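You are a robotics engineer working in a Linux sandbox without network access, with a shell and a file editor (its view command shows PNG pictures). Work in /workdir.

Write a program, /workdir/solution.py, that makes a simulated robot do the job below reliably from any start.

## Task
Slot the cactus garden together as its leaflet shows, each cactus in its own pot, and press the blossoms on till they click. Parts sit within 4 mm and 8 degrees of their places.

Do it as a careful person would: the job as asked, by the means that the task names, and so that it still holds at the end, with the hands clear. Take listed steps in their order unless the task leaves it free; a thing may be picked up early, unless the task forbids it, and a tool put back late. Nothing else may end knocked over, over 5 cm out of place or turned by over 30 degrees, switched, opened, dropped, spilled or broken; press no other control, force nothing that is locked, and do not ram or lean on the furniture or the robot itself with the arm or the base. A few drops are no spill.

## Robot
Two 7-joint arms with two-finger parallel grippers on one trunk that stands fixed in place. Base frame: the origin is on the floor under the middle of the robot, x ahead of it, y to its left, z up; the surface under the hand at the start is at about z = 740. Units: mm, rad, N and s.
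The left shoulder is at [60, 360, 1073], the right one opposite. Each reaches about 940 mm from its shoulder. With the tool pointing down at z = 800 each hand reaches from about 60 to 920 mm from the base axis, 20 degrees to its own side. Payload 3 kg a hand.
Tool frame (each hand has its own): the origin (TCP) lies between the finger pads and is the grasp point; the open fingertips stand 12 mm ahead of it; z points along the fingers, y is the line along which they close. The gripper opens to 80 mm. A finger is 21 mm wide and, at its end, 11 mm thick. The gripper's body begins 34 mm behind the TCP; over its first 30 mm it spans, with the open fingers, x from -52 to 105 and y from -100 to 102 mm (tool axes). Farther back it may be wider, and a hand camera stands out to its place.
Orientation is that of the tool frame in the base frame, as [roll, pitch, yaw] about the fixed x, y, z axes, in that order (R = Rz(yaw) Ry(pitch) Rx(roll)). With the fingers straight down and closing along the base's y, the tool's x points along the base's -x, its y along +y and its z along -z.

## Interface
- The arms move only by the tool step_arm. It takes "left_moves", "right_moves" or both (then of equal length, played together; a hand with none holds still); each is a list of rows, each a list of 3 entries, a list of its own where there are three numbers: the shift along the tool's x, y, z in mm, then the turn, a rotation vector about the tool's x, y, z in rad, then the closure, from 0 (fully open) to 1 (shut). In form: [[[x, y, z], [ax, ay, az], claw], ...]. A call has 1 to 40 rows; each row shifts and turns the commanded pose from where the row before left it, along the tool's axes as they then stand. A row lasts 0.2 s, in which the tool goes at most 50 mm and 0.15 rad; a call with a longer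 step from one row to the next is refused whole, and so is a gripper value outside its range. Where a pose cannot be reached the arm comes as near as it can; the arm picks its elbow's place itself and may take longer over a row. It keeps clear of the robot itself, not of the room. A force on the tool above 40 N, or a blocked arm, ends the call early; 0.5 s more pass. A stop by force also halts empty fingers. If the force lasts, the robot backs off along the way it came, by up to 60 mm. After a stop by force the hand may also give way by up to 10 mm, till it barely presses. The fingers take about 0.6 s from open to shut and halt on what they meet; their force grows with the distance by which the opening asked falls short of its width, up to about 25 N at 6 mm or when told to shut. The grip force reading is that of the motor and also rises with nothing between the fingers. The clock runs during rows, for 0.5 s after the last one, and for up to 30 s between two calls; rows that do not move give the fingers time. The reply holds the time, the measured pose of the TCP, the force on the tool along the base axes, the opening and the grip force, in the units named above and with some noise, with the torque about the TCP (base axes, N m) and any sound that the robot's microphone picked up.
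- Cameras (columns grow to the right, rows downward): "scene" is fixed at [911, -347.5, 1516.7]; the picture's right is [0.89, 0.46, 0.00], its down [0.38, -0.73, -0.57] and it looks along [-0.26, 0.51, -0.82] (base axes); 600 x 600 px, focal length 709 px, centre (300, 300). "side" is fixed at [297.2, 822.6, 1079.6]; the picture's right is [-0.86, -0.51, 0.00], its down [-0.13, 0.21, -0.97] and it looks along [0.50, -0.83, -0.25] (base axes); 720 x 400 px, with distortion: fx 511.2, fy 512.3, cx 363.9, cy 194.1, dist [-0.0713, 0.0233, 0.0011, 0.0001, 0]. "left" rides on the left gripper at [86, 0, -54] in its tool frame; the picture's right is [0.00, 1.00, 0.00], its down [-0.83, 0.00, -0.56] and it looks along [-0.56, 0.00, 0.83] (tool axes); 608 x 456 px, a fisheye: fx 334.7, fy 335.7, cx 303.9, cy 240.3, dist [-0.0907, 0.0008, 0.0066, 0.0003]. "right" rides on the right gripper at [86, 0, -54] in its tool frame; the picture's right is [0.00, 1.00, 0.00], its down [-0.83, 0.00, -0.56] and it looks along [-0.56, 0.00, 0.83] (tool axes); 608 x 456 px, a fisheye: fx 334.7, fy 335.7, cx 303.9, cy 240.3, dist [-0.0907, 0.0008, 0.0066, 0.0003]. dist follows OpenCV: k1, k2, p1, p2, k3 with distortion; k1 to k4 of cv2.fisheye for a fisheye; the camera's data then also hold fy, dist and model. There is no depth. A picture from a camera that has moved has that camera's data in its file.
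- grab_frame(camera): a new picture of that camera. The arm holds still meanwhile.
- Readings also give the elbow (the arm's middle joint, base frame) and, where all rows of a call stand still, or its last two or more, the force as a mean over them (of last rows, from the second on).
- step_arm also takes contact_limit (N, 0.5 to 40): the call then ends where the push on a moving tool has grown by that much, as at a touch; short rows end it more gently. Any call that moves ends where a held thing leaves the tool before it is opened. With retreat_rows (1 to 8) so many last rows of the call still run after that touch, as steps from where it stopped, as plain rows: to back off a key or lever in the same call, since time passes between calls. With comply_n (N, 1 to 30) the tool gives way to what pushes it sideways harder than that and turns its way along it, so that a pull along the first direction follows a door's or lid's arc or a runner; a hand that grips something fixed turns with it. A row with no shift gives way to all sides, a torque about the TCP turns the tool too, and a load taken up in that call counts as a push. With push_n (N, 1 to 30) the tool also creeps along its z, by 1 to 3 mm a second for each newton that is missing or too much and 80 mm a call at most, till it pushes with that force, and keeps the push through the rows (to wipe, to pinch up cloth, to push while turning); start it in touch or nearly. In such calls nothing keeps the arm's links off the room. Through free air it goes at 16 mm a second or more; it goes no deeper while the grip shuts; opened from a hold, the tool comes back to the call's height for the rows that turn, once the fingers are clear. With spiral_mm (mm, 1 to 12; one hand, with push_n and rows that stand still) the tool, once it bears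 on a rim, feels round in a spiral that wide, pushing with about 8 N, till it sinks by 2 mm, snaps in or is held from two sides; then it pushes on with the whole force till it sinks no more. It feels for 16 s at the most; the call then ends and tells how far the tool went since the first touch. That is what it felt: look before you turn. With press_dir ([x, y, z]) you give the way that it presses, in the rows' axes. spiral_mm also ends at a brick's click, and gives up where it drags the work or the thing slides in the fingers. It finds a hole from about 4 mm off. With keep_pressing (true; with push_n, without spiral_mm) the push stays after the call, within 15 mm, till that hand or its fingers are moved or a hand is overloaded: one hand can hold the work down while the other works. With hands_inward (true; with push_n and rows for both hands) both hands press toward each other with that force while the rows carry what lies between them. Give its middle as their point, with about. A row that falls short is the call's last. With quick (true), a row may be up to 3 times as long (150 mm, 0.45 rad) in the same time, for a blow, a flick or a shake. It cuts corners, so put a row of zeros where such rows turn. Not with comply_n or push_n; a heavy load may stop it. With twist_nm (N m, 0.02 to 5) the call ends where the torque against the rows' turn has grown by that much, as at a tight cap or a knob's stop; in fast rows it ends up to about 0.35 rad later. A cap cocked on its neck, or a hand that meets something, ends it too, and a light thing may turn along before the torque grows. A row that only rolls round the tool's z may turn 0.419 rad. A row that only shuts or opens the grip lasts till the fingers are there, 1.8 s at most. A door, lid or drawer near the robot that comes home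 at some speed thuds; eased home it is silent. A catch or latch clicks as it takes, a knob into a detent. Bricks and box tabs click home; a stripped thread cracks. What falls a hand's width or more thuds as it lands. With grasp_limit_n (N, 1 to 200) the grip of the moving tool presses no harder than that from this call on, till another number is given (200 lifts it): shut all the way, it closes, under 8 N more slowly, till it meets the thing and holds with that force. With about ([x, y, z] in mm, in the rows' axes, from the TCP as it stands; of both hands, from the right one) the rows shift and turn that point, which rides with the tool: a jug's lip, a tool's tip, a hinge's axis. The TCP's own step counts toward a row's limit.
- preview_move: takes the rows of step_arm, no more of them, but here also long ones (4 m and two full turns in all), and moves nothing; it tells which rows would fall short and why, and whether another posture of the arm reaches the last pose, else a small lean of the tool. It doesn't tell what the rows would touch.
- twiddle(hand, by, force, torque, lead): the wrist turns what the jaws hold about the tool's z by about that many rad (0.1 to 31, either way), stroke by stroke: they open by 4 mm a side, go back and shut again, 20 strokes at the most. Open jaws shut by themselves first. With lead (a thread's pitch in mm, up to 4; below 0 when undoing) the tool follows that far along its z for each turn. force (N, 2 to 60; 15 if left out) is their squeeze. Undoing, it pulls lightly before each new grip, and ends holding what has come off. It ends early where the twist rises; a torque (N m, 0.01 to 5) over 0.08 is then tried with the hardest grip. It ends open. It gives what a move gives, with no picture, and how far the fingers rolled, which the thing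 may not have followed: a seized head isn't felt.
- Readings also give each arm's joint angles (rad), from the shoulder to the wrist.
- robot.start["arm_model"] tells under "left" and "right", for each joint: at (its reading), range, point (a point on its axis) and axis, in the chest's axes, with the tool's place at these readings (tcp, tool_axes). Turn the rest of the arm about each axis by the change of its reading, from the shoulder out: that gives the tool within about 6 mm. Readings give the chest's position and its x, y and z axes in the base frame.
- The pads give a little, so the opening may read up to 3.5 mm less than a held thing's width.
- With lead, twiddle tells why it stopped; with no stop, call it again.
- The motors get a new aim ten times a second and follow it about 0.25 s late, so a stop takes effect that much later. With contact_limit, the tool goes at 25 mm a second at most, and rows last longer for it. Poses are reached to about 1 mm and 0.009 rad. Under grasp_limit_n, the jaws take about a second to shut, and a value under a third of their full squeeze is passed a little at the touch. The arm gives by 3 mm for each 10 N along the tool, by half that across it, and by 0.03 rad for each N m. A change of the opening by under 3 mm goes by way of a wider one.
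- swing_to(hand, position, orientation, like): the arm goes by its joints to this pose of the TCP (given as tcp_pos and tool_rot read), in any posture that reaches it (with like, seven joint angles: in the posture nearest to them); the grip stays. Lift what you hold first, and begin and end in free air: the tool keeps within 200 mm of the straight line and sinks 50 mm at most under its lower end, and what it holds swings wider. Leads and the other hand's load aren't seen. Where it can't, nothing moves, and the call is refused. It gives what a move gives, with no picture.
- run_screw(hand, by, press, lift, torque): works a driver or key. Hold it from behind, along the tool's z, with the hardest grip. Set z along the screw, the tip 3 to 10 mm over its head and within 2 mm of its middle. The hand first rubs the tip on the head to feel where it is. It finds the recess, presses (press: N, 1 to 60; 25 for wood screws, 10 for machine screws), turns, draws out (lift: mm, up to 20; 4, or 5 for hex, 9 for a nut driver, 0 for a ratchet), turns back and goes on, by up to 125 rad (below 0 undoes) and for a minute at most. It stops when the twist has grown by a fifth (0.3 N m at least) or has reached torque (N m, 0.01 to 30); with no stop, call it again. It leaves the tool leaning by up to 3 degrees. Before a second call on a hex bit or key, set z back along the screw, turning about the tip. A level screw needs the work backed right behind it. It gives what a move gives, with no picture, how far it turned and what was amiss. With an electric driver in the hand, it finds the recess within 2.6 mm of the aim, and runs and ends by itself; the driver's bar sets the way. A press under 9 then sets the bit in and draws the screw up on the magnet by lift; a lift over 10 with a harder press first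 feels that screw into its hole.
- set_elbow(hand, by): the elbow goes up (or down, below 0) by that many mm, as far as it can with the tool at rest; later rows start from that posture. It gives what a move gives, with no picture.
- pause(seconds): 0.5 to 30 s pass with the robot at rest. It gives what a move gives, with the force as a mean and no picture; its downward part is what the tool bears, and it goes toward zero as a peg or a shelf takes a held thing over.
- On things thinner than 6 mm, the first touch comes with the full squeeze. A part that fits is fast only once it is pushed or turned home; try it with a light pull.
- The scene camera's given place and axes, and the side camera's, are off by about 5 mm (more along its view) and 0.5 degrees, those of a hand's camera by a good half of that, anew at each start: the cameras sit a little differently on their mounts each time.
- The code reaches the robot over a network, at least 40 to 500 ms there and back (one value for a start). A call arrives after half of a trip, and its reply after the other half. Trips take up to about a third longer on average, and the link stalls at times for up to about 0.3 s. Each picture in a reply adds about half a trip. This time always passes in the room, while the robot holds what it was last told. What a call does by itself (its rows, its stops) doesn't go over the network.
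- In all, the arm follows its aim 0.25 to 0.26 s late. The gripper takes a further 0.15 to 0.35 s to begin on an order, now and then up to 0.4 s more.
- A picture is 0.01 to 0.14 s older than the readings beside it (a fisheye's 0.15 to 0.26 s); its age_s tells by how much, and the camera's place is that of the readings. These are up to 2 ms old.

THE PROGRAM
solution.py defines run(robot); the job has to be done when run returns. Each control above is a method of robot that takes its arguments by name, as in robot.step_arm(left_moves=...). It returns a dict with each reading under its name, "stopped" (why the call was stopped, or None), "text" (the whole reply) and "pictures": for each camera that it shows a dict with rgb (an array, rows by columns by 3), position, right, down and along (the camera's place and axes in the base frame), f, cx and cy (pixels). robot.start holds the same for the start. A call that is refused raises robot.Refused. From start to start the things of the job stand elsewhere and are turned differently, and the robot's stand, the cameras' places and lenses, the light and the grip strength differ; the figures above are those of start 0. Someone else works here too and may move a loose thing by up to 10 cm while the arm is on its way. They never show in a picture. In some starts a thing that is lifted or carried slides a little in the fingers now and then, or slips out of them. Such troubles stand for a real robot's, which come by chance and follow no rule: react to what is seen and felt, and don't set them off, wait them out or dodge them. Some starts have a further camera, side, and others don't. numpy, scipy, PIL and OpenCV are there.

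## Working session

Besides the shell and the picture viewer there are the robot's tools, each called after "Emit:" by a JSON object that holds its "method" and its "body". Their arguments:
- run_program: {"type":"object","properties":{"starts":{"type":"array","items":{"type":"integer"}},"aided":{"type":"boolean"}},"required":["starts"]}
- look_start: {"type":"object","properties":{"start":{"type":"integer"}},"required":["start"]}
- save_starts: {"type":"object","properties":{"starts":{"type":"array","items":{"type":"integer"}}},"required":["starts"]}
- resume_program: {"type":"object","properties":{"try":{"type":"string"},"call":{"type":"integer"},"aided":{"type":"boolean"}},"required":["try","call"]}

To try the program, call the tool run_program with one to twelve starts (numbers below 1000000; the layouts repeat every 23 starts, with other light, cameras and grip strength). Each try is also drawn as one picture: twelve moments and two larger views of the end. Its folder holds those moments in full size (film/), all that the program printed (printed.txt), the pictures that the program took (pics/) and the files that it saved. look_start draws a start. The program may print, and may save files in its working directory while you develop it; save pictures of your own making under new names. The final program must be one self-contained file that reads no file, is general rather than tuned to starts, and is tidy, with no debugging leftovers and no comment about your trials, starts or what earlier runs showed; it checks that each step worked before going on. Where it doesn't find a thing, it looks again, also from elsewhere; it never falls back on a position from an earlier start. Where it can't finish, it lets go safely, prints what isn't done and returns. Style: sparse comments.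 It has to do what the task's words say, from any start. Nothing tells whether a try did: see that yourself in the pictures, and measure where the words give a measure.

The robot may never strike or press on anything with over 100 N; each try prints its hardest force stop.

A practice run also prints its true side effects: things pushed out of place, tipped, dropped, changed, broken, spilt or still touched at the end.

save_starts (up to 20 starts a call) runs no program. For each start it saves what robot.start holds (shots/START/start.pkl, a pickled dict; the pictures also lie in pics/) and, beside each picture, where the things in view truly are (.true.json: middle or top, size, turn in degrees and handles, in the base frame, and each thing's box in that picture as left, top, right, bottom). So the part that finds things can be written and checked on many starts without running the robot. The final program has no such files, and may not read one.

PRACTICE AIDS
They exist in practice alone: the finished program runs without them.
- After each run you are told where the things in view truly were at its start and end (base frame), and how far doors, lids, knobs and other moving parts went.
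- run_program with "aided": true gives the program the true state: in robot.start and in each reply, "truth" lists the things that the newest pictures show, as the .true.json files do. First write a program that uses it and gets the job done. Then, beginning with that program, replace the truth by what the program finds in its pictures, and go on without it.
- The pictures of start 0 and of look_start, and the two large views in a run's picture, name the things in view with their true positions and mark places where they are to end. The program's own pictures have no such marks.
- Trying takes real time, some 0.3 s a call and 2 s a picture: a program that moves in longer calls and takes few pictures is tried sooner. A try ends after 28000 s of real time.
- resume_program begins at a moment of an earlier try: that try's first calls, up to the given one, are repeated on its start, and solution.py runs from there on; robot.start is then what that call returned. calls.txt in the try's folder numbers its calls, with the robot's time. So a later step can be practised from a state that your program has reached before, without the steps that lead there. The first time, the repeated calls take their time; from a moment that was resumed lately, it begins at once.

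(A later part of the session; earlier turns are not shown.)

```bash
cd /workdir; cat src/a_math.py src/b_shapes.py
```

```text
"""Assembles the cactus garden: one hand carries each part, the other hand's camera watches."""
import collections
import contextlib
import functools
import itertools

import cv2
import numpy as np
from scipy.spatial.transform import Rotation

# ---------------------------------------------------------------- poses (4 x 4, mm)


def shift(x=0.0, y=0.0, z=0.0):
    T = np.eye(4)
    T[:3, 3] = x, y, z
    return T


def twist(d):
    T = shift(*d[:3])
    T[:3, :3] = Rotation.from_rotvec(d[3:]).as_matrix()
    return T


def turn(axis, degrees):
    return twist(np.radians(degrees) * np.eye(6)[3 + "xyz".index(axis)])


def inv(T):
    U = np.eye(4)
    U[:3, :3] = T[:3, :3].T
    U[:3, 3] = -T[:3, 3] @ T[:3, :3]
    return U


def between(A, B):
    """Shift and rotation vector that lead from A to B, in A's axes."""
    D = inv(A) @ B
    return np.r_[D[:3, 3], Rotation.from_matrix(D[:3, :3]).as_rotvec()]


def gap(A, B):
    d = between(A, B)
    return np.linalg.norm(d[:3]), np.degrees(np.linalg.norm(d[3:]))


def act(T, points):
    return points @ T[:3, :3].T + T[:3, 3]


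def unit(v):
    return v / (np.linalg.norm(v, axis=-1, keepdims=True) + 1e-12)


def heading(T):
    return np.degrees(np.arctan2(T[1, 0] - T[0, 1], T[0, 0] + T[1, 1]))


def lattice(*axes):
    return np.array(list(itertools.product(*axes)), float)


def spaced(a, b, step):
    return np.linspace(a, b, int(np.ceil(abs(b - a) / step)) + 1)


# ---------------------------------------------------------------- what the things look like

# log(R/G), log(B/G), least and greatest brightness against the table's
COLOURS = {
    "board": (0.33, -0.37, 0.25, 1.1), "pine": (0.15, -0.25, 0.45, 1.5),
    "soil": (0.24, -0.18, 0.2, 0.75), "white": (0.02, -0.02, 0.7, 2.8),
    "pink": (0.66, 0.16, 0.3, 1.4),
    "orange": (0.48, -0.29, 0.2, 1.1), "cream": (0.06, -0.09, 0.4, 2.0),
    "blue": (-0.28, 0.31, 0.2, 1.2), "round": (-0.25, -0.74, 0.25, 1.3),
    "paddle": (-0.66, -0.13, 0.2, 1.2), "tall": (-0.61, -0.42, 0.15, 1.0),
    "yellow": (0.13, -0.60, 0.3, 1.8), "tan": (0.20, -0.35, 0.35, 1.8),
    "cut": (0.27, -0.22, 0.1, 0.75), "hole": None, "any": None,
}
COLOUR = {name: i for i, name in enumerate(COLOURS)}
X, Y, Z = np.eye(3)
PLY = 5.0

# half outlines (across, up) of the flat parts, from the middle of the foot
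OUTLINES = {
    "broad tall": [
        (0, 0), (18, 0), (20, 3), (20, 24), (14, 30), (14, 55), (30, 55), (35.3, 57.2),
        (37.5, 62.5), (37.5, 89.5), (35.3, 94.8), (30, 97), (24.7, 94.8), (22.5, 89.5), (22.5, 71),
        (14, 71), (14, 101), (12.1, 108), (7.5, 113), (2.9, 115), (2.9, 59), (0, 59)],
    "broad paddle": [
        (0, 0), (18, 0), (20, 3), (20, 24), (14, 31), (19, 39), (22, 49), (23, 60), (22, 72),
        (29, 75), (35, 82), (38, 91), (36, 96), (31, 97.5), (23, 95), (15.5, 87), (10, 93),
        (2.9, 96), (2.9, 49), (0, 49)],
    "broad round": [
        (0, 0), (18, 0), (20, 3), (20, 24), (13.5, 31.5), (22.5, 37), (30.3, 45), (34, 53), (35, 60),
        (34, 67), (30.3, 75), (22.5, 83), (13.4, 87.7), (2.9, 90), (2.9, 45.5), (0, 45.5)],
    "pegged tall": [
        (0, 58.5), (2.9, 58.5), (2.9, 2), (4.5, 0), (12, 0), (14, 3), (14, 24), (13.7, 70), (27, 70),
        (31.6, 71.9), (33.5, 76.5), (33.5, 95.5), (31.6, 100), (27, 102), (22.4, 100), (20.5, 95.5),
        (20.5, 83), (13.7, 83), (13.7, 101), (12, 108), (7.5, 113), (2.75, 115), (2.75, 122),
        (1.5, 124), (0, 124)],
    "pegged paddle": [
        (0, 49), (2.9, 49), (2.9, 2), (4.5, 0), (12, 0), (14, 3), (14, 24), (12, 30.5), (17, 39),
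        (20, 49), (20.5, 59), (27, 60), (33, 65), (36, 72), (33.5, 76.5), (28, 77.5), (19, 74.5),
        (15, 85), (9, 92), (2.75, 95), (2.75, 102), (1.5, 104), (0, 104)],
    "pegged round": [
        (0, 46), (2.9, 46), (2.9, 2), (4.5, 0), (12, 0), (14, 3), (14, 24), (12, 31), (20, 36.5),
        (26.8, 44.5), (30, 52), (31, 59.5), (30, 67), (26.8, 74.5), (20, 82.5), (12, 87.2),
        (2.75, 89.4), (2.75, 96), (1.5, 98), (0, 98)],
    "sign": [
        (0, 0), (18, 0), (20, 2), (20, 10), (31, 10), (33, 12), (33, 29), (31, 31), (0, 31)],
    "fence": [(0, 0), (98, 0), (100, 2), (100, 10), (123, 10)] + [
        p for c in range(115, -1, -23)
        for p in ((c + 8, 58), (c, 68), (c - 8, 58), (c - 8, 36), (c - 15, 36)) if p[0] >= 0],
}


class Shape:
    """Edges, coloured surface samples and solid boxes of a rigid thing, in its own frame."""

    def __init__(self, boxes, step=2.5):
        self.boxes, self.step, self.mask = np.array(boxes, float), step, None
        self.height = self.boxes[:, 1, 2].max()
        self.edges = np.zeros((0, 15))  # point, tangent, normals and colours left and right, rounded
        self.skin = np.zeros((0, 8))    # point, normal, colour, weight
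        grids = [lattice(*[spaced(a, b, 2 * step) for a, b in zip(*box)]) for box in self.boxes]
        self.hull = np.vstack([g[(g[:, None] == box).any((1, 2))] for g, box in zip(grids, self.boxes)])

    def line(self, a, b, left, right, colours, rounded=False):
        n = max(1, round(np.linalg.norm(b - a) / self.step))
        points = a + (np.arange(n)[:, None] + 0.5) / n * (b - a)
        rest = np.r_[unit(b - a), unit(left), unit(right), [COLOUR[c] for c in colours], rounded]
        self.edges = np.vstack([self.edges, np.c_[points, np.tile(rest, (n, 1))]])

    def rim(self, corners, normal, face, side, flat=False):
        """A closed border with the face on its left."""
        for a, b in zip(corners, np.roll(corners, -1, 0)):
            if np.linalg.norm(b - a) > 0.9:
                colour = face((a + b) / 2) if callable(face) else face
                self.line(a, b, normal, normal if flat else np.cross(b - a, normal), (colour, side))

    def paint(self, points, normal, colour, weight=1.0):
        rest = np.r_[normal, COLOUR[colour], weight / len(points)]
        self.skin = np.vstack([self.skin, np.c_[points, np.tile(rest, (len(points), 1))]])

    def covers(self, points):
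        cells = np.rint((points[..., 1:] + (130, 10)) * 4).astype(int)
        return self.mask[cells[..., 1].clip(0, 559), cells[..., 0].clip(0, 1039)]


def rectangle(dx, dy, z, x=0.0, y=0.0):
    return np.array([(1, -1, 0), (1, 1, 0), (-1, 1, 0), (-1, -1, 0)]) * (dx / 2, dy / 2, 0) + (x, y, z)


def border(corners, step):
    return np.vstack([np.linspace(a, b, int(np.linalg.norm(b - a) / step) + 1, endpoint=False)
                      for a, b in zip(corners, np.roll(corners, -1, 0))])


def plate_shape(name, colour, tab):
    half = np.array(OUTLINES[name], float)
    outline = np.vstack([half, half[::-1] * (-1, 1)])
    width, height = half.max(0)
    s = Shape([[(-PLY / 2, -width, 0), (PLY / 2, width, height)]], 4.0 if width > 60 else 2.0)
    image = np.zeros((560, 1040), np.uint8)
    cv2.fillPoly(image, [np.rint((outline + (130, 10)) * 4).astype(np.int32)], 1)
    depth = (cv2.distanceTransform(image, cv2.DIST_L2, 3)
             - cv2.distanceTransform(1 - image, cv2.DIST_L2, 3)) / 4
    s.mask = depth
    s.hull = s.hull[s.covers(s.hull) > -1]
    pitch = max(4.0, np.sqrt(width * height) / 8)
    grid = lattice([0], np.arange(-width - 8, width + 9, pitch), np.arange(tab + 3, height + 9, pitch))
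    inside = s.covers(grid)
    for sign in (1, -1):
        corners = np.c_[np.full(len(outline), sign * PLY / 2), outline * (sign, 1)]
        s.rim(corners, sign * X, lambda p: colour if p[2] > tab else "tan", "cut")
        foot = half[np.abs(half[:, 1] - tab) < 0.1, 0].min() - 1
        start = 4.0 if name.startswith("pegged") else 0.0
        for a, b in ((-foot, -start), (start, foot)):
            s.line(np.array([sign * PLY / 2, sign * a, tab]), np.array([sign * PLY / 2, sign * b, tab]),
                   sign * X, sign * X, (colour, "tan"))
        s.paint(grid[inside > 1.5] + sign * X * PLY / 2, sign * X, colour)
        s.paint(grid[(inside < -4) & (inside > -10)] + sign * X * PLY / 2, sign * X, colour, -0.6)
    s.hull = np.vstack([s.hull, s.edges[::2, :3]])
    return s


POT = (45.0, 53.0, 32.0)
POT_FOOT = (37.8, 48.1)


def octagon(dx, dy, z, corner=1.3):
    corners = rectangle(dx, dy, z)
    return np.array([c + corner * unit(corners[(i + k) % 4] - c) for i, c in enumerate(corners) for k in (-1, 1)])


def pot_shape(colour):
    dx, dy, h = POT
    s = Shape([[(-dx / 2, -dy / 2, h - 5), (dx / 2, dy / 2, h)],
               [(-POT_FOOT[0] / 2, -POT_FOOT[1] / 2, 0), (POT_FOOT[0] / 2, POT_FOOT[1] / 2, h)]])
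    top, band, foot = octagon(46.1, 54, 32.65), octagon(43.3, 51.7, 26), octagon(*POT_FOOT, 0)
    sides = unit(np.cross(np.roll(top, -1, 0) - top, Z))
    walls = unit(sides - Z / 12)
    for i, j in zip(range(-1, 7), range(8)):
        s.line(foot[j], band[j], walls[i], walls[j], (colour, colour), True)
        if i % 2:
            s.line(top[i], top[j], Z, sides[i], (colour, colour), True)
            s.line(foot[j], foot[i], -Z, walls[i], ("any", colour), True)
            wall = [top[i] + f * (top[j] - top[i]) - sides[i] * (0.5 + d / 10) - d * Z
                    for f in (0.13, 0.38, 0.62, 0.87) for d in (4, 13, 22)]
            s.paint(np.array(wall), sides[i], colour, 0.7)
    s.rim(octagon(42.5, 50.5, 32.4, 0.6), Z, "soil", colour, flat=True)
    s.paint(lattice([-16, -9, 9, 16], [-20, -10, 10, 20], [h]), Z, "soil")
    s.paint(border(rectangle(dx + 14, dy + 14, h), 12), Z, "soil", -0.7)
    return s


BOARD = (110.0, 270.0, 16.0)
POCKETS = {"blue": 88.0, "orange": 0.0, "cream": -88.0}
SLOT_OFFSET, BEVEL = 44.0, 0.6


def block_shape(dx, dy, h, colour="pine"):
    s = Shape([[(-dx / 2, -dy / 2, 0), (dx / 2, dy / 2, h)]], 4.0)
    s.rim(rectangle(dx, dy, h - BEVEL), Z, colour, colour)
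    s.paint(border(rectangle(dx - 12, dy - 12, h), 22), Z, colour)
    s.paint(border(rectangle(dx + 26, dy + 26, h), 28), Z, colour, -0.8)
    return s


def board_shape():
    s, h = block_shape(*BOARD, "board"), BOARD[2] - BEVEL
    holes = [rectangle(40.7, 50.4, h, 0, y) for y in POCKETS.values()]
    for hole in holes + [rectangle(5.8, 201, h, SLOT_OFFSET), rectangle(5.8, 41, h, -SLOT_OFFSET)]:
        s.rim(hole[::-1], Z, "board", "hole")
    return s


def blossom_shape():
    s = Shape([[(-9, -9, 0), (9, 9, 14)], [(-11, -12.5, 6), (11, 12.5, 13)]], 1.5)
    a = np.radians(np.arange(0, 360, 10))
    ring = np.c_[np.sin(-a), np.cos(a), 0 * a]
    s.rim(ring * (10.3 + 2.4 * np.abs(np.cos(3 * a)))[:, None] + 13 * Z, Z, "pink", "pink")
    for a, b in zip(ring[::2] * 4, np.roll(ring[::2] * 4, -1, 0)):
        s.line(a + 14 * Z, b + 14 * Z, Z, Z, ("yellow", "pink"))
    s.paint(ring[::4] * 7.5 + 13 * Z, Z, "pink")
    s.paint(ring[::4] * 21 + 13 * Z, Z, "pink", -0.6)
    return s


def leaflet_shape():
    """The sheet lies in z = 0 and rises along x from its lower edge; its stand is a wedge."""
    s = Shape([[(0, -210, -4), (306, 210, 0)]], 6.0)
    sides = lattice(spaced(0, 300, 12), (-210, 210), spaced(-270, 0, 12))
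    s.hull = np.vstack([s.hull, sides[(sides[:, 2] > -1.75 * sides[:, 0]) & (sides[:, 2] > 0.58 * sides[:, 0] - 240)]])
    return s


def neighbour_shape():
    """Room to be left for the other kit, before its own leaflet."""
    return Shape([[(-270, -320, 0), (0, 320, 14)], [(-260, -295, 0), (-135, 295, 48)],
                  [(-250, -150, 0), (0, 130, 190)]], 7.0)


BODY = np.array([[(-32, -103, -105), (32, 103, -33)], [(-40, -40, -270), (40, 40, -105)],
                 [(-53, -19, -85), (-30, 19, -45)], [(70, -22, -84), (110, 22, -48)],
                 [(30, -12, -98), (78, 12, -49)]], float)
BULGE, CORES = 54.0, np.array([[(0, -51, -87), (0, 51, -87)], [(0, 0, -270), (0, 0, -87)]], float)
FINGER = np.array([[(-10.5, 0, back), (10.5, thick, front)]
                   for thick, back, front in ((13, 5, 12), (16, -2, 5), (20, -12, -2), (27, -34, -12))])


def hand_boxes(opening):
    finger = FINGER + Y * min(opening, 80) / 2
    return np.vstack([finger, np.sort(finger * (1, -1, 1), 1), BODY])
```

```bash
cd /workdir; cat src/c_vision.py
```

```text
# ---------------------------------------------------------------- finding things in pictures


def spread(mm, degrees):
    return np.r_[np.ones(3) * mm, np.radians(np.ones(3) * degrees)]


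class Link:
    """An uncertain pose: the estimate, and the prior's mean and deviation along its own axes."""

    def __init__(self, pose, sigma):
        self.set(pose, sigma)

    def set(self, pose, sigma=None):
        self.pose, self.mean = pose.copy(), pose.copy()
        if sigma is not None:
            self.sigma = sigma


def compose(chain):
    T = np.eye(4)
    for link in chain:
        T = T @ link.pose
    return T


class Thing:
    def __init__(self, name, shape, pose=None):
        self.name, self.shape, self.carrier = name, shape, None
        self.link = Link(np.eye(4) if pose is None else pose, spread(3, 3))

    @property
    def chain(self):
        return (self.carrier.chain if self.carrier else []) + [self.link]

    @property
    def pose(self):
        return compose(self.chain)

    def put(self, pose, sigma=None, carrier=None):
        """Sets the pose in the room; from now on the thing rides on the carrier, a hand or a thing."""
        self.carrier = carrier
        self.link.set(inv(compose(carrier.chain)) @ pose if carrier else pose, sigma)


def ancestors(thing):
    return [thing] + (ancestors(thing.carrier) if isinstance(thing.carrier, Thing) else [])


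def white_point(rgb):
    """Chroma and brightness of the grey things that fill most of a picture."""
    pixels = rgb[::3, ::3].reshape(-1, 3).astype(float)
    pixels = pixels[(pixels.min(1) > 50) & (pixels.max(1) < 245)]
    logs = np.log(pixels + 4)
    chroma, centre = logs[:, (0, 2)] - logs[:, 1:2], np.zeros(2)
    for radius in np.repeat([0.25, 0.15, 0.1, 0.07, 0.05], 4):
        near = np.linalg.norm(chroma - centre, axis=1) < radius
        centre = chroma[near].mean(0)
    return centre, np.median(pixels[near].mean(1))


class Picture:
    def __init__(self, data, chain, white, hands):
        self.chain, self.hands, self.data = chain, hands, data
        self.rgb = cv2.GaussianBlur(data["rgb"].astype(np.float32), (0, 0), 0.6)
        logs = np.log(self.rgb + 4)
        self.chroma = logs[..., (0, 2)] - logs[..., 1:2] - white[0].astype(np.float32)
        self.light = np.log((self.rgb.max(2) + self.rgb.mean(2) + 2) / (2 * np.float32(white[1])))
        self.maps = {}

    @property
    def pose(self):
        return compose(self.chain)

    def likeness(self, colour):
        """How much each pixel is like the colour, from 0 to 255."""
        if colour not in self.maps:
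            red, blue, dim, bright = list(COLOURS.values())[colour]
            centre = np.float32([red, blue])
            size = np.linalg.norm(centre)
            off = self.chroma - centre
            along = off @ unit(centre)
            across = (off ** 2).sum(2) - along ** 2
            along = np.where(along > 0, along / (0.06 + 0.5 * size), along / (0.05 + 0.25 * size))
            beyond = np.maximum(0, np.maximum(np.log(dim) - self.light, self.light - np.log(bright)))
            cost = along ** 2 + across / (0.05 + 0.13 * size) ** 2 + (beyond / 0.15) ** 2
            self.maps[colour] = np.rint(255 * np.exp(-cost / 2)).astype(np.uint8)
        return self.maps[colour]

    def project(self, points):
        """Pixels of points in the camera's frame, and which of them are in the picture."""
        d, (k1, k2, k3, k4) = self.data, map(float, self.data["dist"])
        r = np.hypot(points[..., 0], points[..., 1]) + 1e-9
        angle = np.arctan2(r, points[..., 2])
        a = np.minimum(angle, 1.4) ** 2
        scale = angle * (1 + a * (k1 + a * (k2 + a * (k3 + a * k4)))) / r
        u, v = points[..., 0] * scale * d["f"] + d["cx"], points[..., 1] * scale * d["fy"] + d["cy"]
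        rows, columns = self.light.shape
        return np.stack([u, v], -1), (angle < 1.02) & (u > 4) & (v > 4) & (u < columns - 5) & (v < rows - 5)


def hidden(eye, points, hands, things, own=None):
    """Which world points lie behind a hand or one of the things, seen from the eye."""
    blocked = np.zeros(len(points), bool)
    solids = [(pose, boxes, None) for pose, boxes in hands]
    for pose, boxes, thing in solids + [(t.pose, t.shape.boxes, t) for t in things]:
        flat = thing is not None and thing.shape.mask is not None
        if thing is not None and thing is own and not flat:
            continue
        back = inv(pose)
        start = act(back, points)
        rays = act(back, eye) - start + 1e-9
        margin = np.array([-1.5, 1.5] if thing is None else [0, 0])[:, None, None]
        cuts = (boxes[:, :, None] + margin - start) / rays
        near, far = cuts.min(1).max(-1), cuts.max(1).min(-1)
        near = np.maximum(near, 0.6 / np.linalg.norm(rays, axis=1))
        hit = ((near < far) & (far < 1)).any(0)
        if flat and hit.any():
            along = np.linspace(near[0, hit], far[0, hit], 12)[..., None]
            depth = thing.shape.covers(start[hit] + along * rays[hit])
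            hit[hit] = (depth > (0.5 if thing is own else -0.7)).any(0)
        blocked |= hit
    return blocked


def sample(image, uv):
    uv = uv.astype(np.float32)
    return cv2.remap(image, uv[..., 0], uv[..., 1], cv2.INTER_LINEAR, borderMode=cv2.BORDER_REPLICATE)


def colour_match(pictures, shape, poses, most=200):
    """How well the pictures show the shape's colours, for each of many poses."""
    total, count = np.zeros(len(poses)), np.zeros(len(poses))
    stride = len(shape.skin) // most + 1
    skin = shape.skin[np.random.default_rng(0).permutation(len(shape.skin))[::stride]].astype(np.float32)
    for picture in pictures:
        local = (inv(picture.pose) @ poses).astype(np.float32)
        turned = local[:, :3, :3].transpose(0, 2, 1)
        points = skin[:, :3] @ turned + local[:, None, :3, 3]
        towards = unit((turned @ -local[:, :3, 3:])[..., 0])
        uv, seen = picture.project(points)
        weight = seen * np.clip(3 * towards @ skin[:, 3:6].T - 0.3, 0, 1) * skin[:, 7] * stride
        for colour in np.unique(skin[:, 6]):
            of = skin[:, 6] == colour
            total += (sample(picture.likeness(int(colour)), uv[:, of]) * weight[:, of]).sum(1) / 255
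        count += weight.clip(0).sum(1)
    return total / (count + 0.3)


def brighter(pictures, inside, outside, poses):
    """How much brighter the inside points look than their partners, for each of many poses."""
    total, count = np.zeros(len(poses)), np.zeros(len(poses))
    for picture in pictures:
        local = inv(picture.pose) @ poses
        (a, seen), (b, _) = (picture.project(points @ local[:, :3, :3].transpose(0, 2, 1) + local[:, None, :3, 3])
                             for points in (inside, outside))
        total += (seen * np.clip(sample(picture.light, a) - sample(picture.light, b), -0.3, 0.3)).sum(1)
        count += seen.sum(1)
    return total / (count + len(inside) / 2) / 0.3


def taken(things, shape, poses):
    """For each of many poses, whether the shape's middle would lie in one of the things."""
    inside, middles = np.zeros(len(poses), bool), poses[:, :3] @ (0, 0, shape.height / 2, 1)
    for thing in things:
        local, boxes = act(inv(thing.pose), middles)[:, None], thing.shape.boxes
        inside |= ((local > boxes[:, 0] - (4, 4, 0)) & (local < boxes[:, 1] + (4, 4, 0))).all(2).any(1)
    return inside


def search(pictures, shape, centre, extent, rest, others, keep=4):
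    """Free places round the centre where the shape, resting like rest, best matches the colours."""
    def poses(places):
        T = np.tile(np.eye(4), (len(places), 1, 1))
        T[:, :3, :3] = Rotation.from_euler("z", places[:, 2:]).as_matrix()
        T[:, :2, 3] = places[:, :2]
        return centre @ T @ rest

    rng = np.random.default_rng(0)
    limits = np.array([*extent, np.pi])
    places = rng.uniform(-limits, limits, (int(np.clip(np.prod(extent) / 5, 3000, 24000)), 3))
    score = colour_match(pictures, shape, poses(places), 30)
    for count, brood, stride in ((6 * keep, 60, (9, 9, 0.3)), (3 * keep, 60, (4, 4, 0.12)),
                                 (2 * keep, 60, (2, 2, 0.05)), (keep, 1, (0, 0, 0))):
        chosen, score = [], score - taken(others, shape, poses(places))
        for i in np.argsort(-score)[:2000]:
            if len(chosen) < count and all(np.hypot(*(places[i] - c)[:2]) > 22 for c in chosen):
                chosen.append(places[i])
        noise = rng.normal(size=(len(chosen), brood, 3)) * stride
        noise[:, 0] = 0
        places = (np.array(chosen)[:, None] + noise).reshape(-1, 3)
        score = colour_match(pictures, shape, poses(places))
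    return list(zip(poses(places), score))


class Sighting:
    """A thing's predicted edges in one picture, and the picture's edges beside each of them."""

    def __init__(self, picture, thing, scene, reach):
        self.picture, self.thing = picture, thing
        edges = thing.shape.edges
        camera = picture.pose
        local = inv(camera) @ thing.pose
        points = act(local, edges[:, :3])
        facing = -(edges[:, 6:12].reshape(-1, 2, 3) @ local[:3, :3].T * unit(points)[:, None]).sum(-1)
        uv, seen = picture.project(points)
        slope = np.stack([picture.project(points + 0.01 * e)[0] - uv for e in np.eye(3)], -1) / 0.01
        tangent = np.einsum("nij,nj->ni", slope, edges[:, 3:6] @ local[:3, :3].T)
        length = np.linalg.norm(tangent, axis=1)
        hole = edges[:, 13] == COLOUR["hole"]
        outline = (facing.max(1) > 0) & (facing.min(1) < 0)
        seen &= np.where(edges[:, 14], outline, np.where(hole, facing[:, 0], facing.max(1)) > 0.08) & (length > 0.4)
        seen[seen] = ~hidden(camera[:3, 3], act(camera, points[seen]), picture.hands, scene, thing)
        self.count = seen.sum()
        if not self.count:
            return
        self.edges, self.uv, facing, hole = edges[seen], uv[seen], facing[seen], hole[seen]
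        tangent = unit(tangent[seen])
        self.normal = tangent[:, ::-1] * (1, -1)
        self.points = act(camera, points[seen])
        self.gradient = np.einsum("ni,nij->nj", self.normal, slope[seen]) @ camera[:3, :3].T
        self.weight = np.minimum(1, length[seen] * thing.shape.step / 4)

        offsets = np.arange(-reach - 2, reach + 2.1, 0.5)
        line = self.uv[:, None] + offsets[:, None] * self.normal[:, None]
        profile = sum(sample(picture.rgb, line + k * tangent[:, None]) for k in (-1, 0, 1)) / 3
        change = profile[:, 4:-2] - profile[:, 2:-4]
        strength = np.linalg.norm(change, axis=2)
        before, here, after = strength[:, :-2], strength[:, 1:-1], strength[:, 2:]
        contrast = here / (profile[:, 4:-4].mean(2) + 25)
        self.offsets = offsets[4:-4]
        self.found = self.offsets + 0.25 * (after - before) / np.maximum(2 * here - before - after, 1e-6)
        cue, cues = np.zeros(here.shape), np.zeros((self.count, 1))
        for side, part in ((0, slice(7, -1)), (1, slice(1, -7))):
            for colour in np.unique(self.edges[:, 12 + side]).astype(int):
                of = (self.edges[:, 12 + side] == colour) & (facing[:, side] > 0.15)
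                if colour < COLOUR["hole"] and of.any():
                    cue[of] += sample(picture.likeness(colour), line[of][:, part]) / 255
                    cues[of] += 1
        cue = np.where(cues > 0, cue / np.maximum(cues, 1), 0.5)
        darker = np.where(hole[:, None] & (change[:, 1:-1].sum(2) < 0), 0.05, 1)
        peak = (here >= before) & (here > after)
        self.merit = peak * contrast ** 2 / (contrast ** 2 + 0.07 ** 2) * (0.25 + 0.75 * cue) * darker

    def jacobian(self, link):
        J = np.zeros((self.count, 6))
        for sign, chain in ((1, self.thing.chain), (-1, self.picture.chain)):
            if link in chain:
                frame = compose(chain[:chain.index(link) + 1])
                g = self.gradient @ frame[:3, :3]
                J += sign * np.c_[g, np.cross(act(inv(frame), self.points), g)]
        return J

    def match(self, expected, tolerance):
        value = self.merit * np.exp(-0.5 * np.minimum(((self.found - expected[:, None]) / tolerance) ** 2, 60))
        best = np.arange(self.count), value.argmax(1)
        return np.where(value[best] > 0, self.found[best], expected), value[best]


def sightings(pictures, things, scene, reach):
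    found = [Sighting(p, t, scene, reach) for p in pictures for t in things]
    return [s for s in found if s.count >= 4]


def align(pictures, things, scene, link, sigma, reach=14):
    """Coarse search for one link's pose, within about twice sigma."""
    seen = sightings(pictures, things, scene, reach)
    if not seen:
        return
    J = np.vstack([s.jacobian(link) for s in seen])
    merit = np.vstack([s.merit * s.weight[:, None] for s in seen]).astype(np.float32)
    keep = slice(None, None, len(J) // 500 + 1)
    J, merit = J[keep], merit[keep]
    rng = np.random.default_rng(0)
    tries = rng.normal(size=(3000, 6)) * sigma
    tries[0] = 0
    for blur, stride in ((3.5, 0.3), (2.5, 0.15), (2.0, 0.07), (1.5, 0.0)):
        kernel = np.exp(-0.5 * (np.arange(-8, 9) / blur) ** 2)
        padded = np.pad(merit, ((0, 0), (9, 9)))
        table = np.max([np.roll(padded, k - 8, 1) * w for k, w in enumerate(kernel)], 0)
        cells = np.rint((tries @ J.T + reach) * 2 + 9).clip(0, table.shape[1] - 1).astype(int)
        score = table[np.arange(len(J)), cells].mean(1) - 0.002 * ((tries / sigma) ** 2).sum(1)
        best = tries[np.argsort(-score)[:30]]
        tries = np.vstack([best, np.repeat(best, 40, 0) + rng.normal(size=(1200, 6)) * sigma * stride])
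    link.pose = link.pose @ twist(best[0])


def refine(pictures, things, scene, links, reaches=(5, 3, 2)):
    """Least-squares fit of the links to the pictures' edges; returns their remaining deviations."""
    stiffness = np.concatenate([link.sigma for link in links]) ** -2.0
    H = np.diag(stiffness)
    for reach in reaches:
        seen = sightings(pictures, things, scene, reach)
        rows = [np.hstack([s.jacobian(link) for link in links]) for s in seen]
        prior = np.concatenate([between(link.pose, link.mean) for link in links])
        step = np.zeros(len(prior))
        for tolerance in np.geomspace(reach / 2, max(0.7, reach / 4), 4):
            H, b = np.diag(stiffness), stiffness * prior
            for s, J in zip(seen, rows):
                found, value = s.match(J @ step, tolerance)
                weighted = J.T * (s.weight * value)
                H += weighted @ J
                b = b + weighted @ found
            step = np.linalg.solve(H, b)
        for link, d in zip(links, step.reshape(-1, 6)):
            link.pose = link.pose @ twist(d)
    return np.sqrt(np.diag(np.linalg.inv(H))).reshape(-1, 6)


def agreement(pictures, things, scene, unseen=0.0):
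    """The share of the things' visible edges that the pictures bear out."""
    seen = sightings(pictures, things, scene, 2)
    borne_out = sum(s.weight @ s.match(np.zeros(s.count), 1.0)[1] for s in seen)
    return (borne_out + 5 * unseen) / (sum(s.weight.sum() for s in seen) + 5)


def line_up(pictures, things, scene, link, wide, leaps=()):
    """Fits the link near its prior and, if that fits clearly better, after a leap or up to twice wide from there."""
    pose, mean, results = link.pose, link.mean, []
    for leap in [None, np.eye(4), *leaps]:
        link.pose, link.mean = pose, mean
        if leap is not None:
            link.pose = leap @ pose
            align(pictures, things, scene, link, wide, 30)
            link.set(link.pose)
        align(pictures, things, scene, link, link.sigma * 0.7)
        refine(pictures, things, scene, [link], (4, 2))
        results.append((agreement(pictures, things, scene) - 0.04 * bool(results), link.pose, link.mean))
    best = max(results, key=lambda r: r[0])
    if best is not results[0]: log("  wide", things[0].name, np.array([r[0] for r in results]), between(pose, best[1]) * DEG)
    _, link.pose, link.mean = best
```

```bash
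cd /workdir; cat src/d_arm.py src/e_cell.py
```

```text
# ---------------------------------------------------------------- the arms

DOWN = turn("y", 180)
UPPER_ARM, FOREARM, HAND = np.array([(82.5, 0, 316), (-82.5, 0, 384), (-88, 0, 207)])


class Trouble(Exception):
    """Something went wrong that another attempt may mend."""


class Lost(Trouble):
    """Something went wrong for good."""


def raised(T, by):
    return shift(z=by) @ T


def camera_pose(data):
    T = shift(*data["position"])
    T[:3, :3] = Rotation.from_matrix(np.column_stack([data["right"], data["down"], data["along"]])).as_matrix()
    return T


def distance_to_boxes(points, boxes):
    if not len(points):
        return 100.0
    points = np.ascontiguousarray(points.T)
    outside = np.maximum(boxes[:, 0, :, None] - points, points - boxes[:, 1, :, None])
    deepest = outside.max(1).min()
    return deepest if deepest < 0 else np.sqrt((np.maximum(outside, 0) ** 2).sum(1).min())


def straight(A, B, step, turn_step=0.13):
    """Poses along the straight way from A to B."""
    d = between(A, B)
    n = int(max(np.linalg.norm(d[:3]) / step, np.linalg.norm(d[3:]) / turn_step)) + 1
    return [A @ twist(d * (i + 1) / n) for i in range(n)]


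def spin(axis, angles):
    """Rotation matrices about y (1) or z (2)."""
    R, i, j = np.zeros(np.shape(angles) + (3, 3)), (axis + 1) % 3, (axis + 2) % 3
    R[..., axis, axis], R[..., i, i], R[..., j, j] = 1, np.cos(angles), np.cos(angles)
    R[..., j, i], R[..., i, j] = np.sin(angles), -np.sin(angles)
    return R


class Joints:
    """An arm's kinematics. Angles count as in the left arm; times mirror they are this arm's readings."""

    def __init__(self, start, side):
        model = start["arm_model"][side]
        self.root = shift(*start["chest position"])
        self.root[:3, :3] = np.transpose(start["chest axes"])
        self.root = self.root @ shift(*model["point"][0])
        self.mirror = np.ones(7) if side == "left" else np.array([-1, 1, -1, 1, -1, 1, -1])
        self.limits, self.known = np.sort(np.transpose(model["range"]) * self.mirror, 0), {}
        self.limits[0, 3] = 0.65  # the arm is nearly straight there

    def frames(self, q):
        """The elbow, the wrist and the tool's pose."""
        R = self.root[:3, :3] @ spin(2, -q[0]) @ spin(1, q[1]) @ spin(2, -q[2])
        elbow = self.root[:3, 3] + R @ UPPER_ARM
        R = R @ spin(1, q[3])
        wrist = elbow + R @ FOREARM
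        R = R @ spin(2, -q[4]) @ spin(1, q[5])
        T = shift(*wrist + R @ HAND)
        T[:3, :3] = R @ spin(2, -q[6])
        return elbow, wrist, T

    def margin(self, q):
        return np.degrees(np.minimum(q - self.limits[0], self.limits[1] - q).min(-1))

    def solutions(self, T):
        """Joint angles that give the pose, for many angles of the last joint."""
        q7 = np.tile(np.linspace(*self.limits[:, 6], 200), 2)
        R = T[:3, :3] @ spin(2, q7)
        reach = T[:3, 3] @ R - HAND
        a, b = np.linalg.norm(UPPER_ARM), np.linalg.norm(FOREARM)
        with np.errstate(invalid="ignore"):
            q4 = np.arccos(((reach ** 2).sum(1) - a * a - b * b) / (2 * a * b)) + np.arccos(UPPER_ARM @ FOREARM / a / b)
            span = UPPER_ARM @ spin(1, q4) + FOREARM
            q5 = np.arcsin(reach[:, 1] / span[:, 0])
        q5[200:] = np.copysign(np.pi, q5[200:]) - q5[200:]
        q6 = np.arctan2(span[:, 0] * np.cos(q5), span[:, 2]) - np.arctan2(reach[:, 0], reach[:, 2])
        R = R @ spin(1, -q6) @ spin(2, q5) @ spin(1, -q4)
        side = -np.sign(R[:, 2, 0])
        q1, q3 = -np.arctan2(side * R[:, 1, 2], side * R[:, 0, 2]), np.arctan(R[:, 2, 1] / R[:, 2, 0])
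        return np.c_[q1, side * np.arccos(R[:, 2, 2].clip(-1, 1)), q3, q4, q5, q6, q7]

    def posture(self, T):
        """The angles for the pose with the elbow high and the joints far from their stops, or None."""
        key = T.round(2).tobytes()
            q = self.solutions(inv(self.root) @ T)
            q = q[(self.margin(q) > 2) & (np.abs(q[:, 2]) < 1.2)]
            cost = q[:, 2] ** 2 + (q[:, 4] / 2) ** 2 + 10 / np.minimum(self.margin(q), 30)
            self.known[key] = q[cost.argmin()] if len(q) else None

    def spheres(self, q):
        """Centres and radii that enclose the arm from the elbow on."""
        elbow, wrist, T = self.frames(q)
        hand = np.array([(0, y, -85, 58) for y in (-60, -20, 20, 60)] + [(0, 80, -55, 42), (0, -80, -55, 42)] + [
            (90, 0, -66, 32), (0, 45, -12, 30), (0, -45, -12, 30), (0, 0, -135, 62), (0, 0, -210, 75)])
        return np.vstack([np.c_[act(T, hand[:, :3]), hand[:, 3]], np.c_[np.linspace(wrist, elbow, 7), np.full(7, 75)]])


class Arm:
    def __init__(self, robot, side):
        self.robot, self.side, self.sign = robot, side, 1 if side == "left" else -1
        self.reply, self.joints = robot.start, Joints(robot.start, side)
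        self.shoulder = self.joints.root[:3, 3]
        self.opening, self.held, self.slip = self.width, None, Link(np.eye(4), spread(1, 1))
        self.clicked, self.shunned = False, []
        self.arrive(self.reading)
        first = robot.start["pictures"][side]
        self.mount = Link(inv(self.pose) @ camera_pose(first), spread(3, 0.5))
        self.white = white_point(first["rgb"])

    @property
    def pose(self):
        return self.link.pose

    @property
    def chain(self):
        return [self.link, self.slip]

    @property
    def reading(self):
        T = shift(*self.reply[self.side + "_tcp_pos"])
        T[:3, :3] = Rotation.from_euler("xyz", self.reply[self.side + "_tool_rot"]).as_matrix()
        return T

    @property
    def angles(self):
        return self.joints.mirror * self.reply[self.side + "_joint angles"]

    @property
    def width(self):
        return self.reply[self.side + "_gripper_width"]

    @property
    def force(self):
        return np.array(self.reply[self.side + "_force"])

    @property
    def boxes(self):
        """What of the hand blocks a camera's sight; the bracket doesn't."""
        return hand_boxes(self.width)[:-1]

    def arrive(self, pose):
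        self.link = Link(pose, spread(0.5, 0.15))

    def slack(self, T):
        """Degrees left to the nearest stop of a joint, or 0 out of reach."""
        q = self.joints.posture(T)
        return 0 if q is None else self.joints.margin(q)

    def spheres(self, T=None):
        return self.joints.spheres(self.angles if T is None else self.joints.posture(T))

    def rows(self, poses):
        closure = float(np.clip(1 - self.opening / 80, 0, 1))
        steps = [between(A, B) for A, B in zip([self.pose] + poses, poses)]
        return {self.side + "_moves": [[d[:3].tolist(), d[3:].tolist(), closure] for d in steps]}

    def reaches(self, target):
        return "fall short" not in self.robot.preview_move(**self.rows(straight(self.pose, target, 15)))["text"]

    def run(self, poses, **options):
        """Plays the poses as rows. Returns whether the hand got to the last one."""
        for first in range(0, len(poses), 40):
            batch, start = poses[first:first + 40], self.pose
            self.reply = self.robot.step_arm(**self.rows(batch), **options)
            self.clicked |= "snap" in self.reply["text"] or "click" in self.reply["text"]
            if self.reply["stopped"] or "out of reach" in self.reply["text"]:
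                on_line = "on the row's line" in (self.reply["stopped"] or "")
                way = [T for A, B in zip([start] + batch, batch) for T in straight(A, B, 0.3)]
                nearest = min(way, key=lambda T: np.linalg.norm((T - self.reading)[:3, 3]))
                self.arrive(nearest if on_line else self.reading)
                return False
            self.settle(batch[-1], gap(start, batch[-1])[0])
        return True

    def settle(self, target, distance):
        """After a short move the commanded pose is more exact than the reading."""
        off, angle = gap(target, self.reading)
        trust = 0.3 * min(1, distance / 80) if off < 4 and angle < 1.2 else 0.6
        self.arrive(target @ twist(trust * between(target, self.reading)))

    def move(self, target, step=30, **options):
        pause = [] if "contact_limit" in options else [target] * 2
        return self.run(straight(self.pose, target, step) + pause, **options)

    def swing(self, target):
        """Goes there by the joints. Returns False if the robot won't."""
        try:
            self.reply = self.robot.swing_to(
                hand=self.side, position=target[:3, 3].tolist(),
                orientation=Rotation.from_matrix(target[:3, :3]).as_euler("xyz").tolist(),
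                like=(self.joints.posture(target) * self.joints.mirror).tolist())
        except self.robot.Refused as e:
            log("refused", str(e)[:60], self.side, target[:3, 3], self.pose[:3, 3], *DEBUG_APART(self, target))
            return False
        if self.reply["stopped"]:
            self.arrive(self.reading)
            raise Trouble("the %s hand was stopped on its way: %s" % (self.side, self.reply["stopped"]))
        self.settle(target, 100)
        if np.abs(self.angles - self.joints.posture(target)).max() > 0.2 or gap(target, self.reading)[0] > 3.5: log("SWING", self.angles - self.joints.posture(target), gap(target, self.reading))
        return True

    def grip(self, opening, **options):
        self.opening = opening
        self.run([self.pose], **options)


# ---------------------------------------------------------------- the workplace

TABLE = 740.0
STANDING = np.r_[6, 6, 0.4, np.radians([0.3, 0.3, 6])]
LEANING = np.r_[6, 6, 0.6, np.radians([0.5, 3, 6])]
AT_REST = np.r_[2.5, 2.5, 0.4, np.radians([0.2, 0.2, 2])]
PLAY = np.r_[0.8, 0.8, 0.3, np.radians([0.5, 1.5, 1.5])]
BLOCKS = {"pegged rack": (170, 116, 22), "broad rack": (210, 80, 22), "fence block": (36, 230, 16)}
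RACKS = {"fence": "fence block", "broad": "broad rack", "sign": "broad rack", "pegged": "pegged rack", "blossom": "pegged rack"}
CACTI = {"round": "blue", "tall": "orange", "paddle": "cream"}


class Space:
    """Distances from the things on the table."""

    def __init__(self, things, table):
        self.points, self.table, self.cells = np.vstack([act(t.pose, t.shape.hull) for t in things]), table, {}

    def room(self, T, boxes, most=30):
        low, high = boxes[:, 0].min(0) - most, boxes[:, 1].max(0) + most
        lowest = (boxes * T[2, :3]).min(1).sum(1).min() + T[2, 3]
        reach = T[:2, 3] + (np.sort(np.stack([low, high], -1) * T[:2, :3, None]).sum(1)).T
        key = (*np.floor(reach[0] / 40), *np.ceil(reach[1] / 40), np.floor((lowest - most) / 10))
        if key not in self.cells:
            inside = (self.points > np.r_[key[:2], key[4] / 4] * 40) & (self.points < np.r_[key[2:4], np.inf] * 40)
            self.cells[key] = self.points[inside.all(1)].T.copy()
        local = T[:3, :3].T @ (self.cells[key] - T[:3, 3:])
        near = local[:, ((local > low[:, None]) & (local < high[:, None])).all(0)]
        return min(distance_to_boxes(near.T, boxes), lowest - self.table, most)

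    def hand_room(self, T, opening, most=30):
        return self.room(T, CORES, self.room(T, hand_boxes(opening), most) + BULGE) - BULGE


def apart(a, b):
    return (np.linalg.norm(a[:, None, :3] - b[:, :3], axis=2) - a[:, None, 3] - b[:, 3]).min()


class Cell:
    """Both arms and what is known of the things round them."""

    def __init__(self, robot):
        self.robot = robot
        self.arms = [Arm(robot, "left"), Arm(robot, "right")]
        self.things, self.table, self.wall = {}, TABLE, shift(2000)

    @property
    def scene(self):
        return list(self.things.values())

    def other(self, arm):
        return self.arms[arm is self.arms[0]]

    def space(self, *without):
        return Space([t for t in self.scene if t not in without and t.carrier not in self.arms], self.table)

    def wall_room(self, spheres):
        """An arm's distance from the wall and, for its wrist and forearm, from the leaflets."""
        wrist = spheres[spheres[:, 3] > 70, :3]
        sheets = [distance_to_boxes(act(inv(t.pose), wrist), t.shape.boxes) - 55 for t in self.scene if t.name == "leaflet"]
        return min(sheets + [-(act(inv(self.wall), spheres[:, :3])[:, 0] + spheres[:, 3]).max()])

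    def rests(self, arm, poses=()):
        """Places for the idle hand before its own shoulder; first those clear of the other hand at the poses."""
        other = self.other(arm)
        spheres = np.vstack([other.spheres()] + [other.spheres(T) for T in poses if other.slack(T)])
        places = [shift(*arm.shoulder) @ turn("z", angle * arm.sign) @ shift(out, 0, up) @ DOWN
                  for out, up in ((370, -60), (290, -120)) for angle in (10, 0, -10, -20, -30, -40, -50)]
        places = [T for T in places if arm.slack(T)]
        return sorted(places, key=lambda T: -min(apart(arm.spheres(T), spheres), 1.5 * self.wall_room(arm.spheres(T)), 90))

    def picture(self, arm, data=None):
        data = data or self.robot.grab_frame(camera=arm.side)["pictures"][arm.side]
        return Picture(data, [arm.link, arm.mount], arm.white, [(a.pose, a.boxes) for a in self.arms])

    def view(self, arm, target, azimuth, elevation, distance):
        """The hand's pose whose camera looks at the target from that direction."""
        camera = (shift(*target) @ turn("z", azimuth) @ turn("y", 90 + elevation) @ turn("z", 90)
                  @ shift(z=-distance))
        return camera @ inv(arm.mount.pose)

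    def routes(self, arm, goal):
        """Yields lists of poses that lead to the goal clear of the things and the other arm, low ones first."""
        space, spheres = self.space(), self.other(arm).spheres()
        start, joints, checked = arm.pose, arm.joints, {}
        grip = inv(start) @ arm.held.pose if arm.held else None
        error = start - joints.frames(arm.angles)[2]

        def margins(q, T):
            room, own = space.hand_room(T, arm.width), joints.spheres(q)
            if arm.held:
                room = min(room, space.room(raised(T @ grip, -10), arm.held.shape.boxes))
                load = act(T @ grip, arm.held.shape.hull[::10])
                own = np.vstack([own, np.c_[load, np.zeros(len(load))]])
            return np.array([room, apart(own, spheres), self.wall_room(own)])

        def clear(A, B):
            a, b = arm.angles if A is start else joints.posture(A), joints.posture(B)
            if a is None or b is None:
                return False
            n = int(gap(A, B)[0] / 10 + np.abs(b - a).max() / 0.06) + 1
            for f in np.random.default_rng(0).permutation(n) / n + 1 / n:
                q = a + f * (b - a)
                T = joints.frames(q)[2] + (A is start) * (1 - f) * error
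                eased = [least + 0.15 * np.linalg.norm(T[:2, 3] - place) for place, least in tight]
                if (T[2, 3] < min(A[2, 3], B[2, 3]) - 40 or np.linalg.norm((T - A - f * (B - A))[:3, 3]) > 170
                        or (margins(q, T) < np.min(eased + [(15, 20, 30)], 0)).any()):
                    return False
            return True

        if not arm.slack(goal):
            return
        tight = [(T[:2, 3], margins(q, T) - 2) for q, T in ((arm.angles, start), (joints.posture(goal), goal))]
        options, rest = [[]], self.rests(arm)[0]
        for pull, height in itertools.product((0, 80, 180), range(820, 1120, 20)):
            if height > min(start[2, 3], goal[2, 3]) + 10:
                ends = [shift(*unit((arm.shoulder - T[:3, 3]) * (1, 1, 0)) * pull) @ raised(T, max(0, height - T[2, 3]))
                        for T in (start, goal)]
                options += [ends[1:], ends[:1], ends] + [[ends[0], rest, ends[1]]] * (height > 1040)
        for option in options:
            way = [start] + [T for T in option if min(gap(T, start)[0], gap(T, goal)[0]) > 5] + [goal]
            keys = [np.r_[A, B].tobytes() for A, B in zip(way, way[1:])]
            if all(checked[k] if k in checked else checked.setdefault(k, clear(A, B))
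                   for k, A, B in zip(keys, way, way[1:])):
                yield way[1:]

    def travel(self, arm, goal):
        for skip in (0, 4, 12):
            way = next(itertools.islice(self.routes(arm, goal), skip, None), None)
            if way is None:
                break
            if all(arm.swing(T) for T in way):
                return True
        return False

    def park(self, arm, poses=()):
        if not any(gap(arm.pose, T)[0] < 20 or self.travel(arm, T) for T in self.rests(arm, poses)[:5]):
            raise Trouble("the %s hand finds no way out" % arm.side)

    def look(self, arm, target, azimuth, elevation, distance):
        """A picture from about that direction, in a list that is empty if the arm can't get there."""
        T = self.view(arm, target, azimuth, elevation, distance)
        for _ in range(20):
            if arm.slack(T) < 8:
                T = shift(*unit((arm.shoulder - T[:3, 3]) * (1, 1, 0)) * 12) @ T
        T = raised(T, max(0, self.table + 175 - T[2, 3]))
        usable = arm.slack(T) >= 8 and min(self.space().hand_room(T, arm.width), self.wall_room(arm.spheres(T))) > 25
        return [self.picture(arm)] if usable and self.travel(arm, T) else []

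    def overview(self, place):
        """Pictures from a few sides, by the hands that are free."""
        pictures = []
        for arm in sorted(self.arms, key=lambda a: np.linalg.norm(a.shoulder - place)):
            if not arm.held and len(pictures) < 3:
                self.park(self.other(arm), [shift(*place + 150 * Z) @ DOWN])
                for azimuth, elevation in ((-60, 55), (0, 70), (45, 50)):
                    pictures += self.look(arm, place, heading(self.things["base"].pose) + azimuth * arm.sign, elevation, 320)
        return pictures

    def fit(self, pictures, things, mounts=False):
        links = [t.carrier.slip if t.carrier in self.arms else t.link for t in things]
        hands = [p.chain[0] for p in pictures] + [t.carrier.link for t in things if t.carrier in self.arms]
        extra = list(dict.fromkeys(hands)) + [a.mount for a in self.arms if mounts]
        return refine(pictures, things, self.scene, links + extra)[:len(things)]

    def try_places(self, pictures, thing, places, sigma):
        """Fits the thing from each of the places; returns (quality, pose), the best first."""
        results = []
        others = [t for t in self.scene if t is not thing]
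        for pose in places:
            thing.put(pose, sigma)
            if np.ptp(thing.shape.hull, axis=0).max() > 150:
                align(pictures, [thing], others + [thing], thing.link, sigma * (1.5, 1.5, 0.5, 0.1, 0.1, 0.4), 30)
            align(pictures, [thing], others + [thing], thing.link, sigma * 0.5)
            refine(pictures, [thing], others + [thing], [thing.link], (3, 2))
            colour = colour_match(pictures, thing.shape, thing.pose[None])[0]
            results.append((np.sqrt(max(colour, 0) * agreement(pictures, [thing], others + [thing])), thing.pose))
        return sorted(results, key=lambda r: -r[0])

    def find(self, pictures, thing, centre, extent, rest, sigma=STANDING, least=0.25, turns=(0,)):
        """Searches the pictures for the thing round the centre and enters it where it's found."""
        centre = shift(*centre[:2, 3], self.table) @ turn("z", heading(centre))
        others = [t for t in self.scene if thing not in ancestors(t)]
        hits = search(pictures, thing.shape, centre, extent, rest, others)
        least_score = max(0.1, 0.6 * hits[0][1])
        places = [T @ turn("z", a) for T, score in hits for a in turns if score > least_score]
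        before, carrier, spread_before = thing.pose, thing.carrier, thing.link.sigma
        results = [r for r in self.try_places(pictures, thing, places, sigma) if not taken(others, thing.shape, r[1][None])]
        found = bool(results) and results[0][0] > least
        if not found or results[0][0] < 0.4: log("find", thing.name, [round(float(r[0]), 2) for r in results], results[0][1][:3, 3] if results else None)
        if found:
            thing.put(results[0][1])
            self.things[thing.name] = thing
        else:
            thing.put(before, spread_before, carrier)
        return found
```

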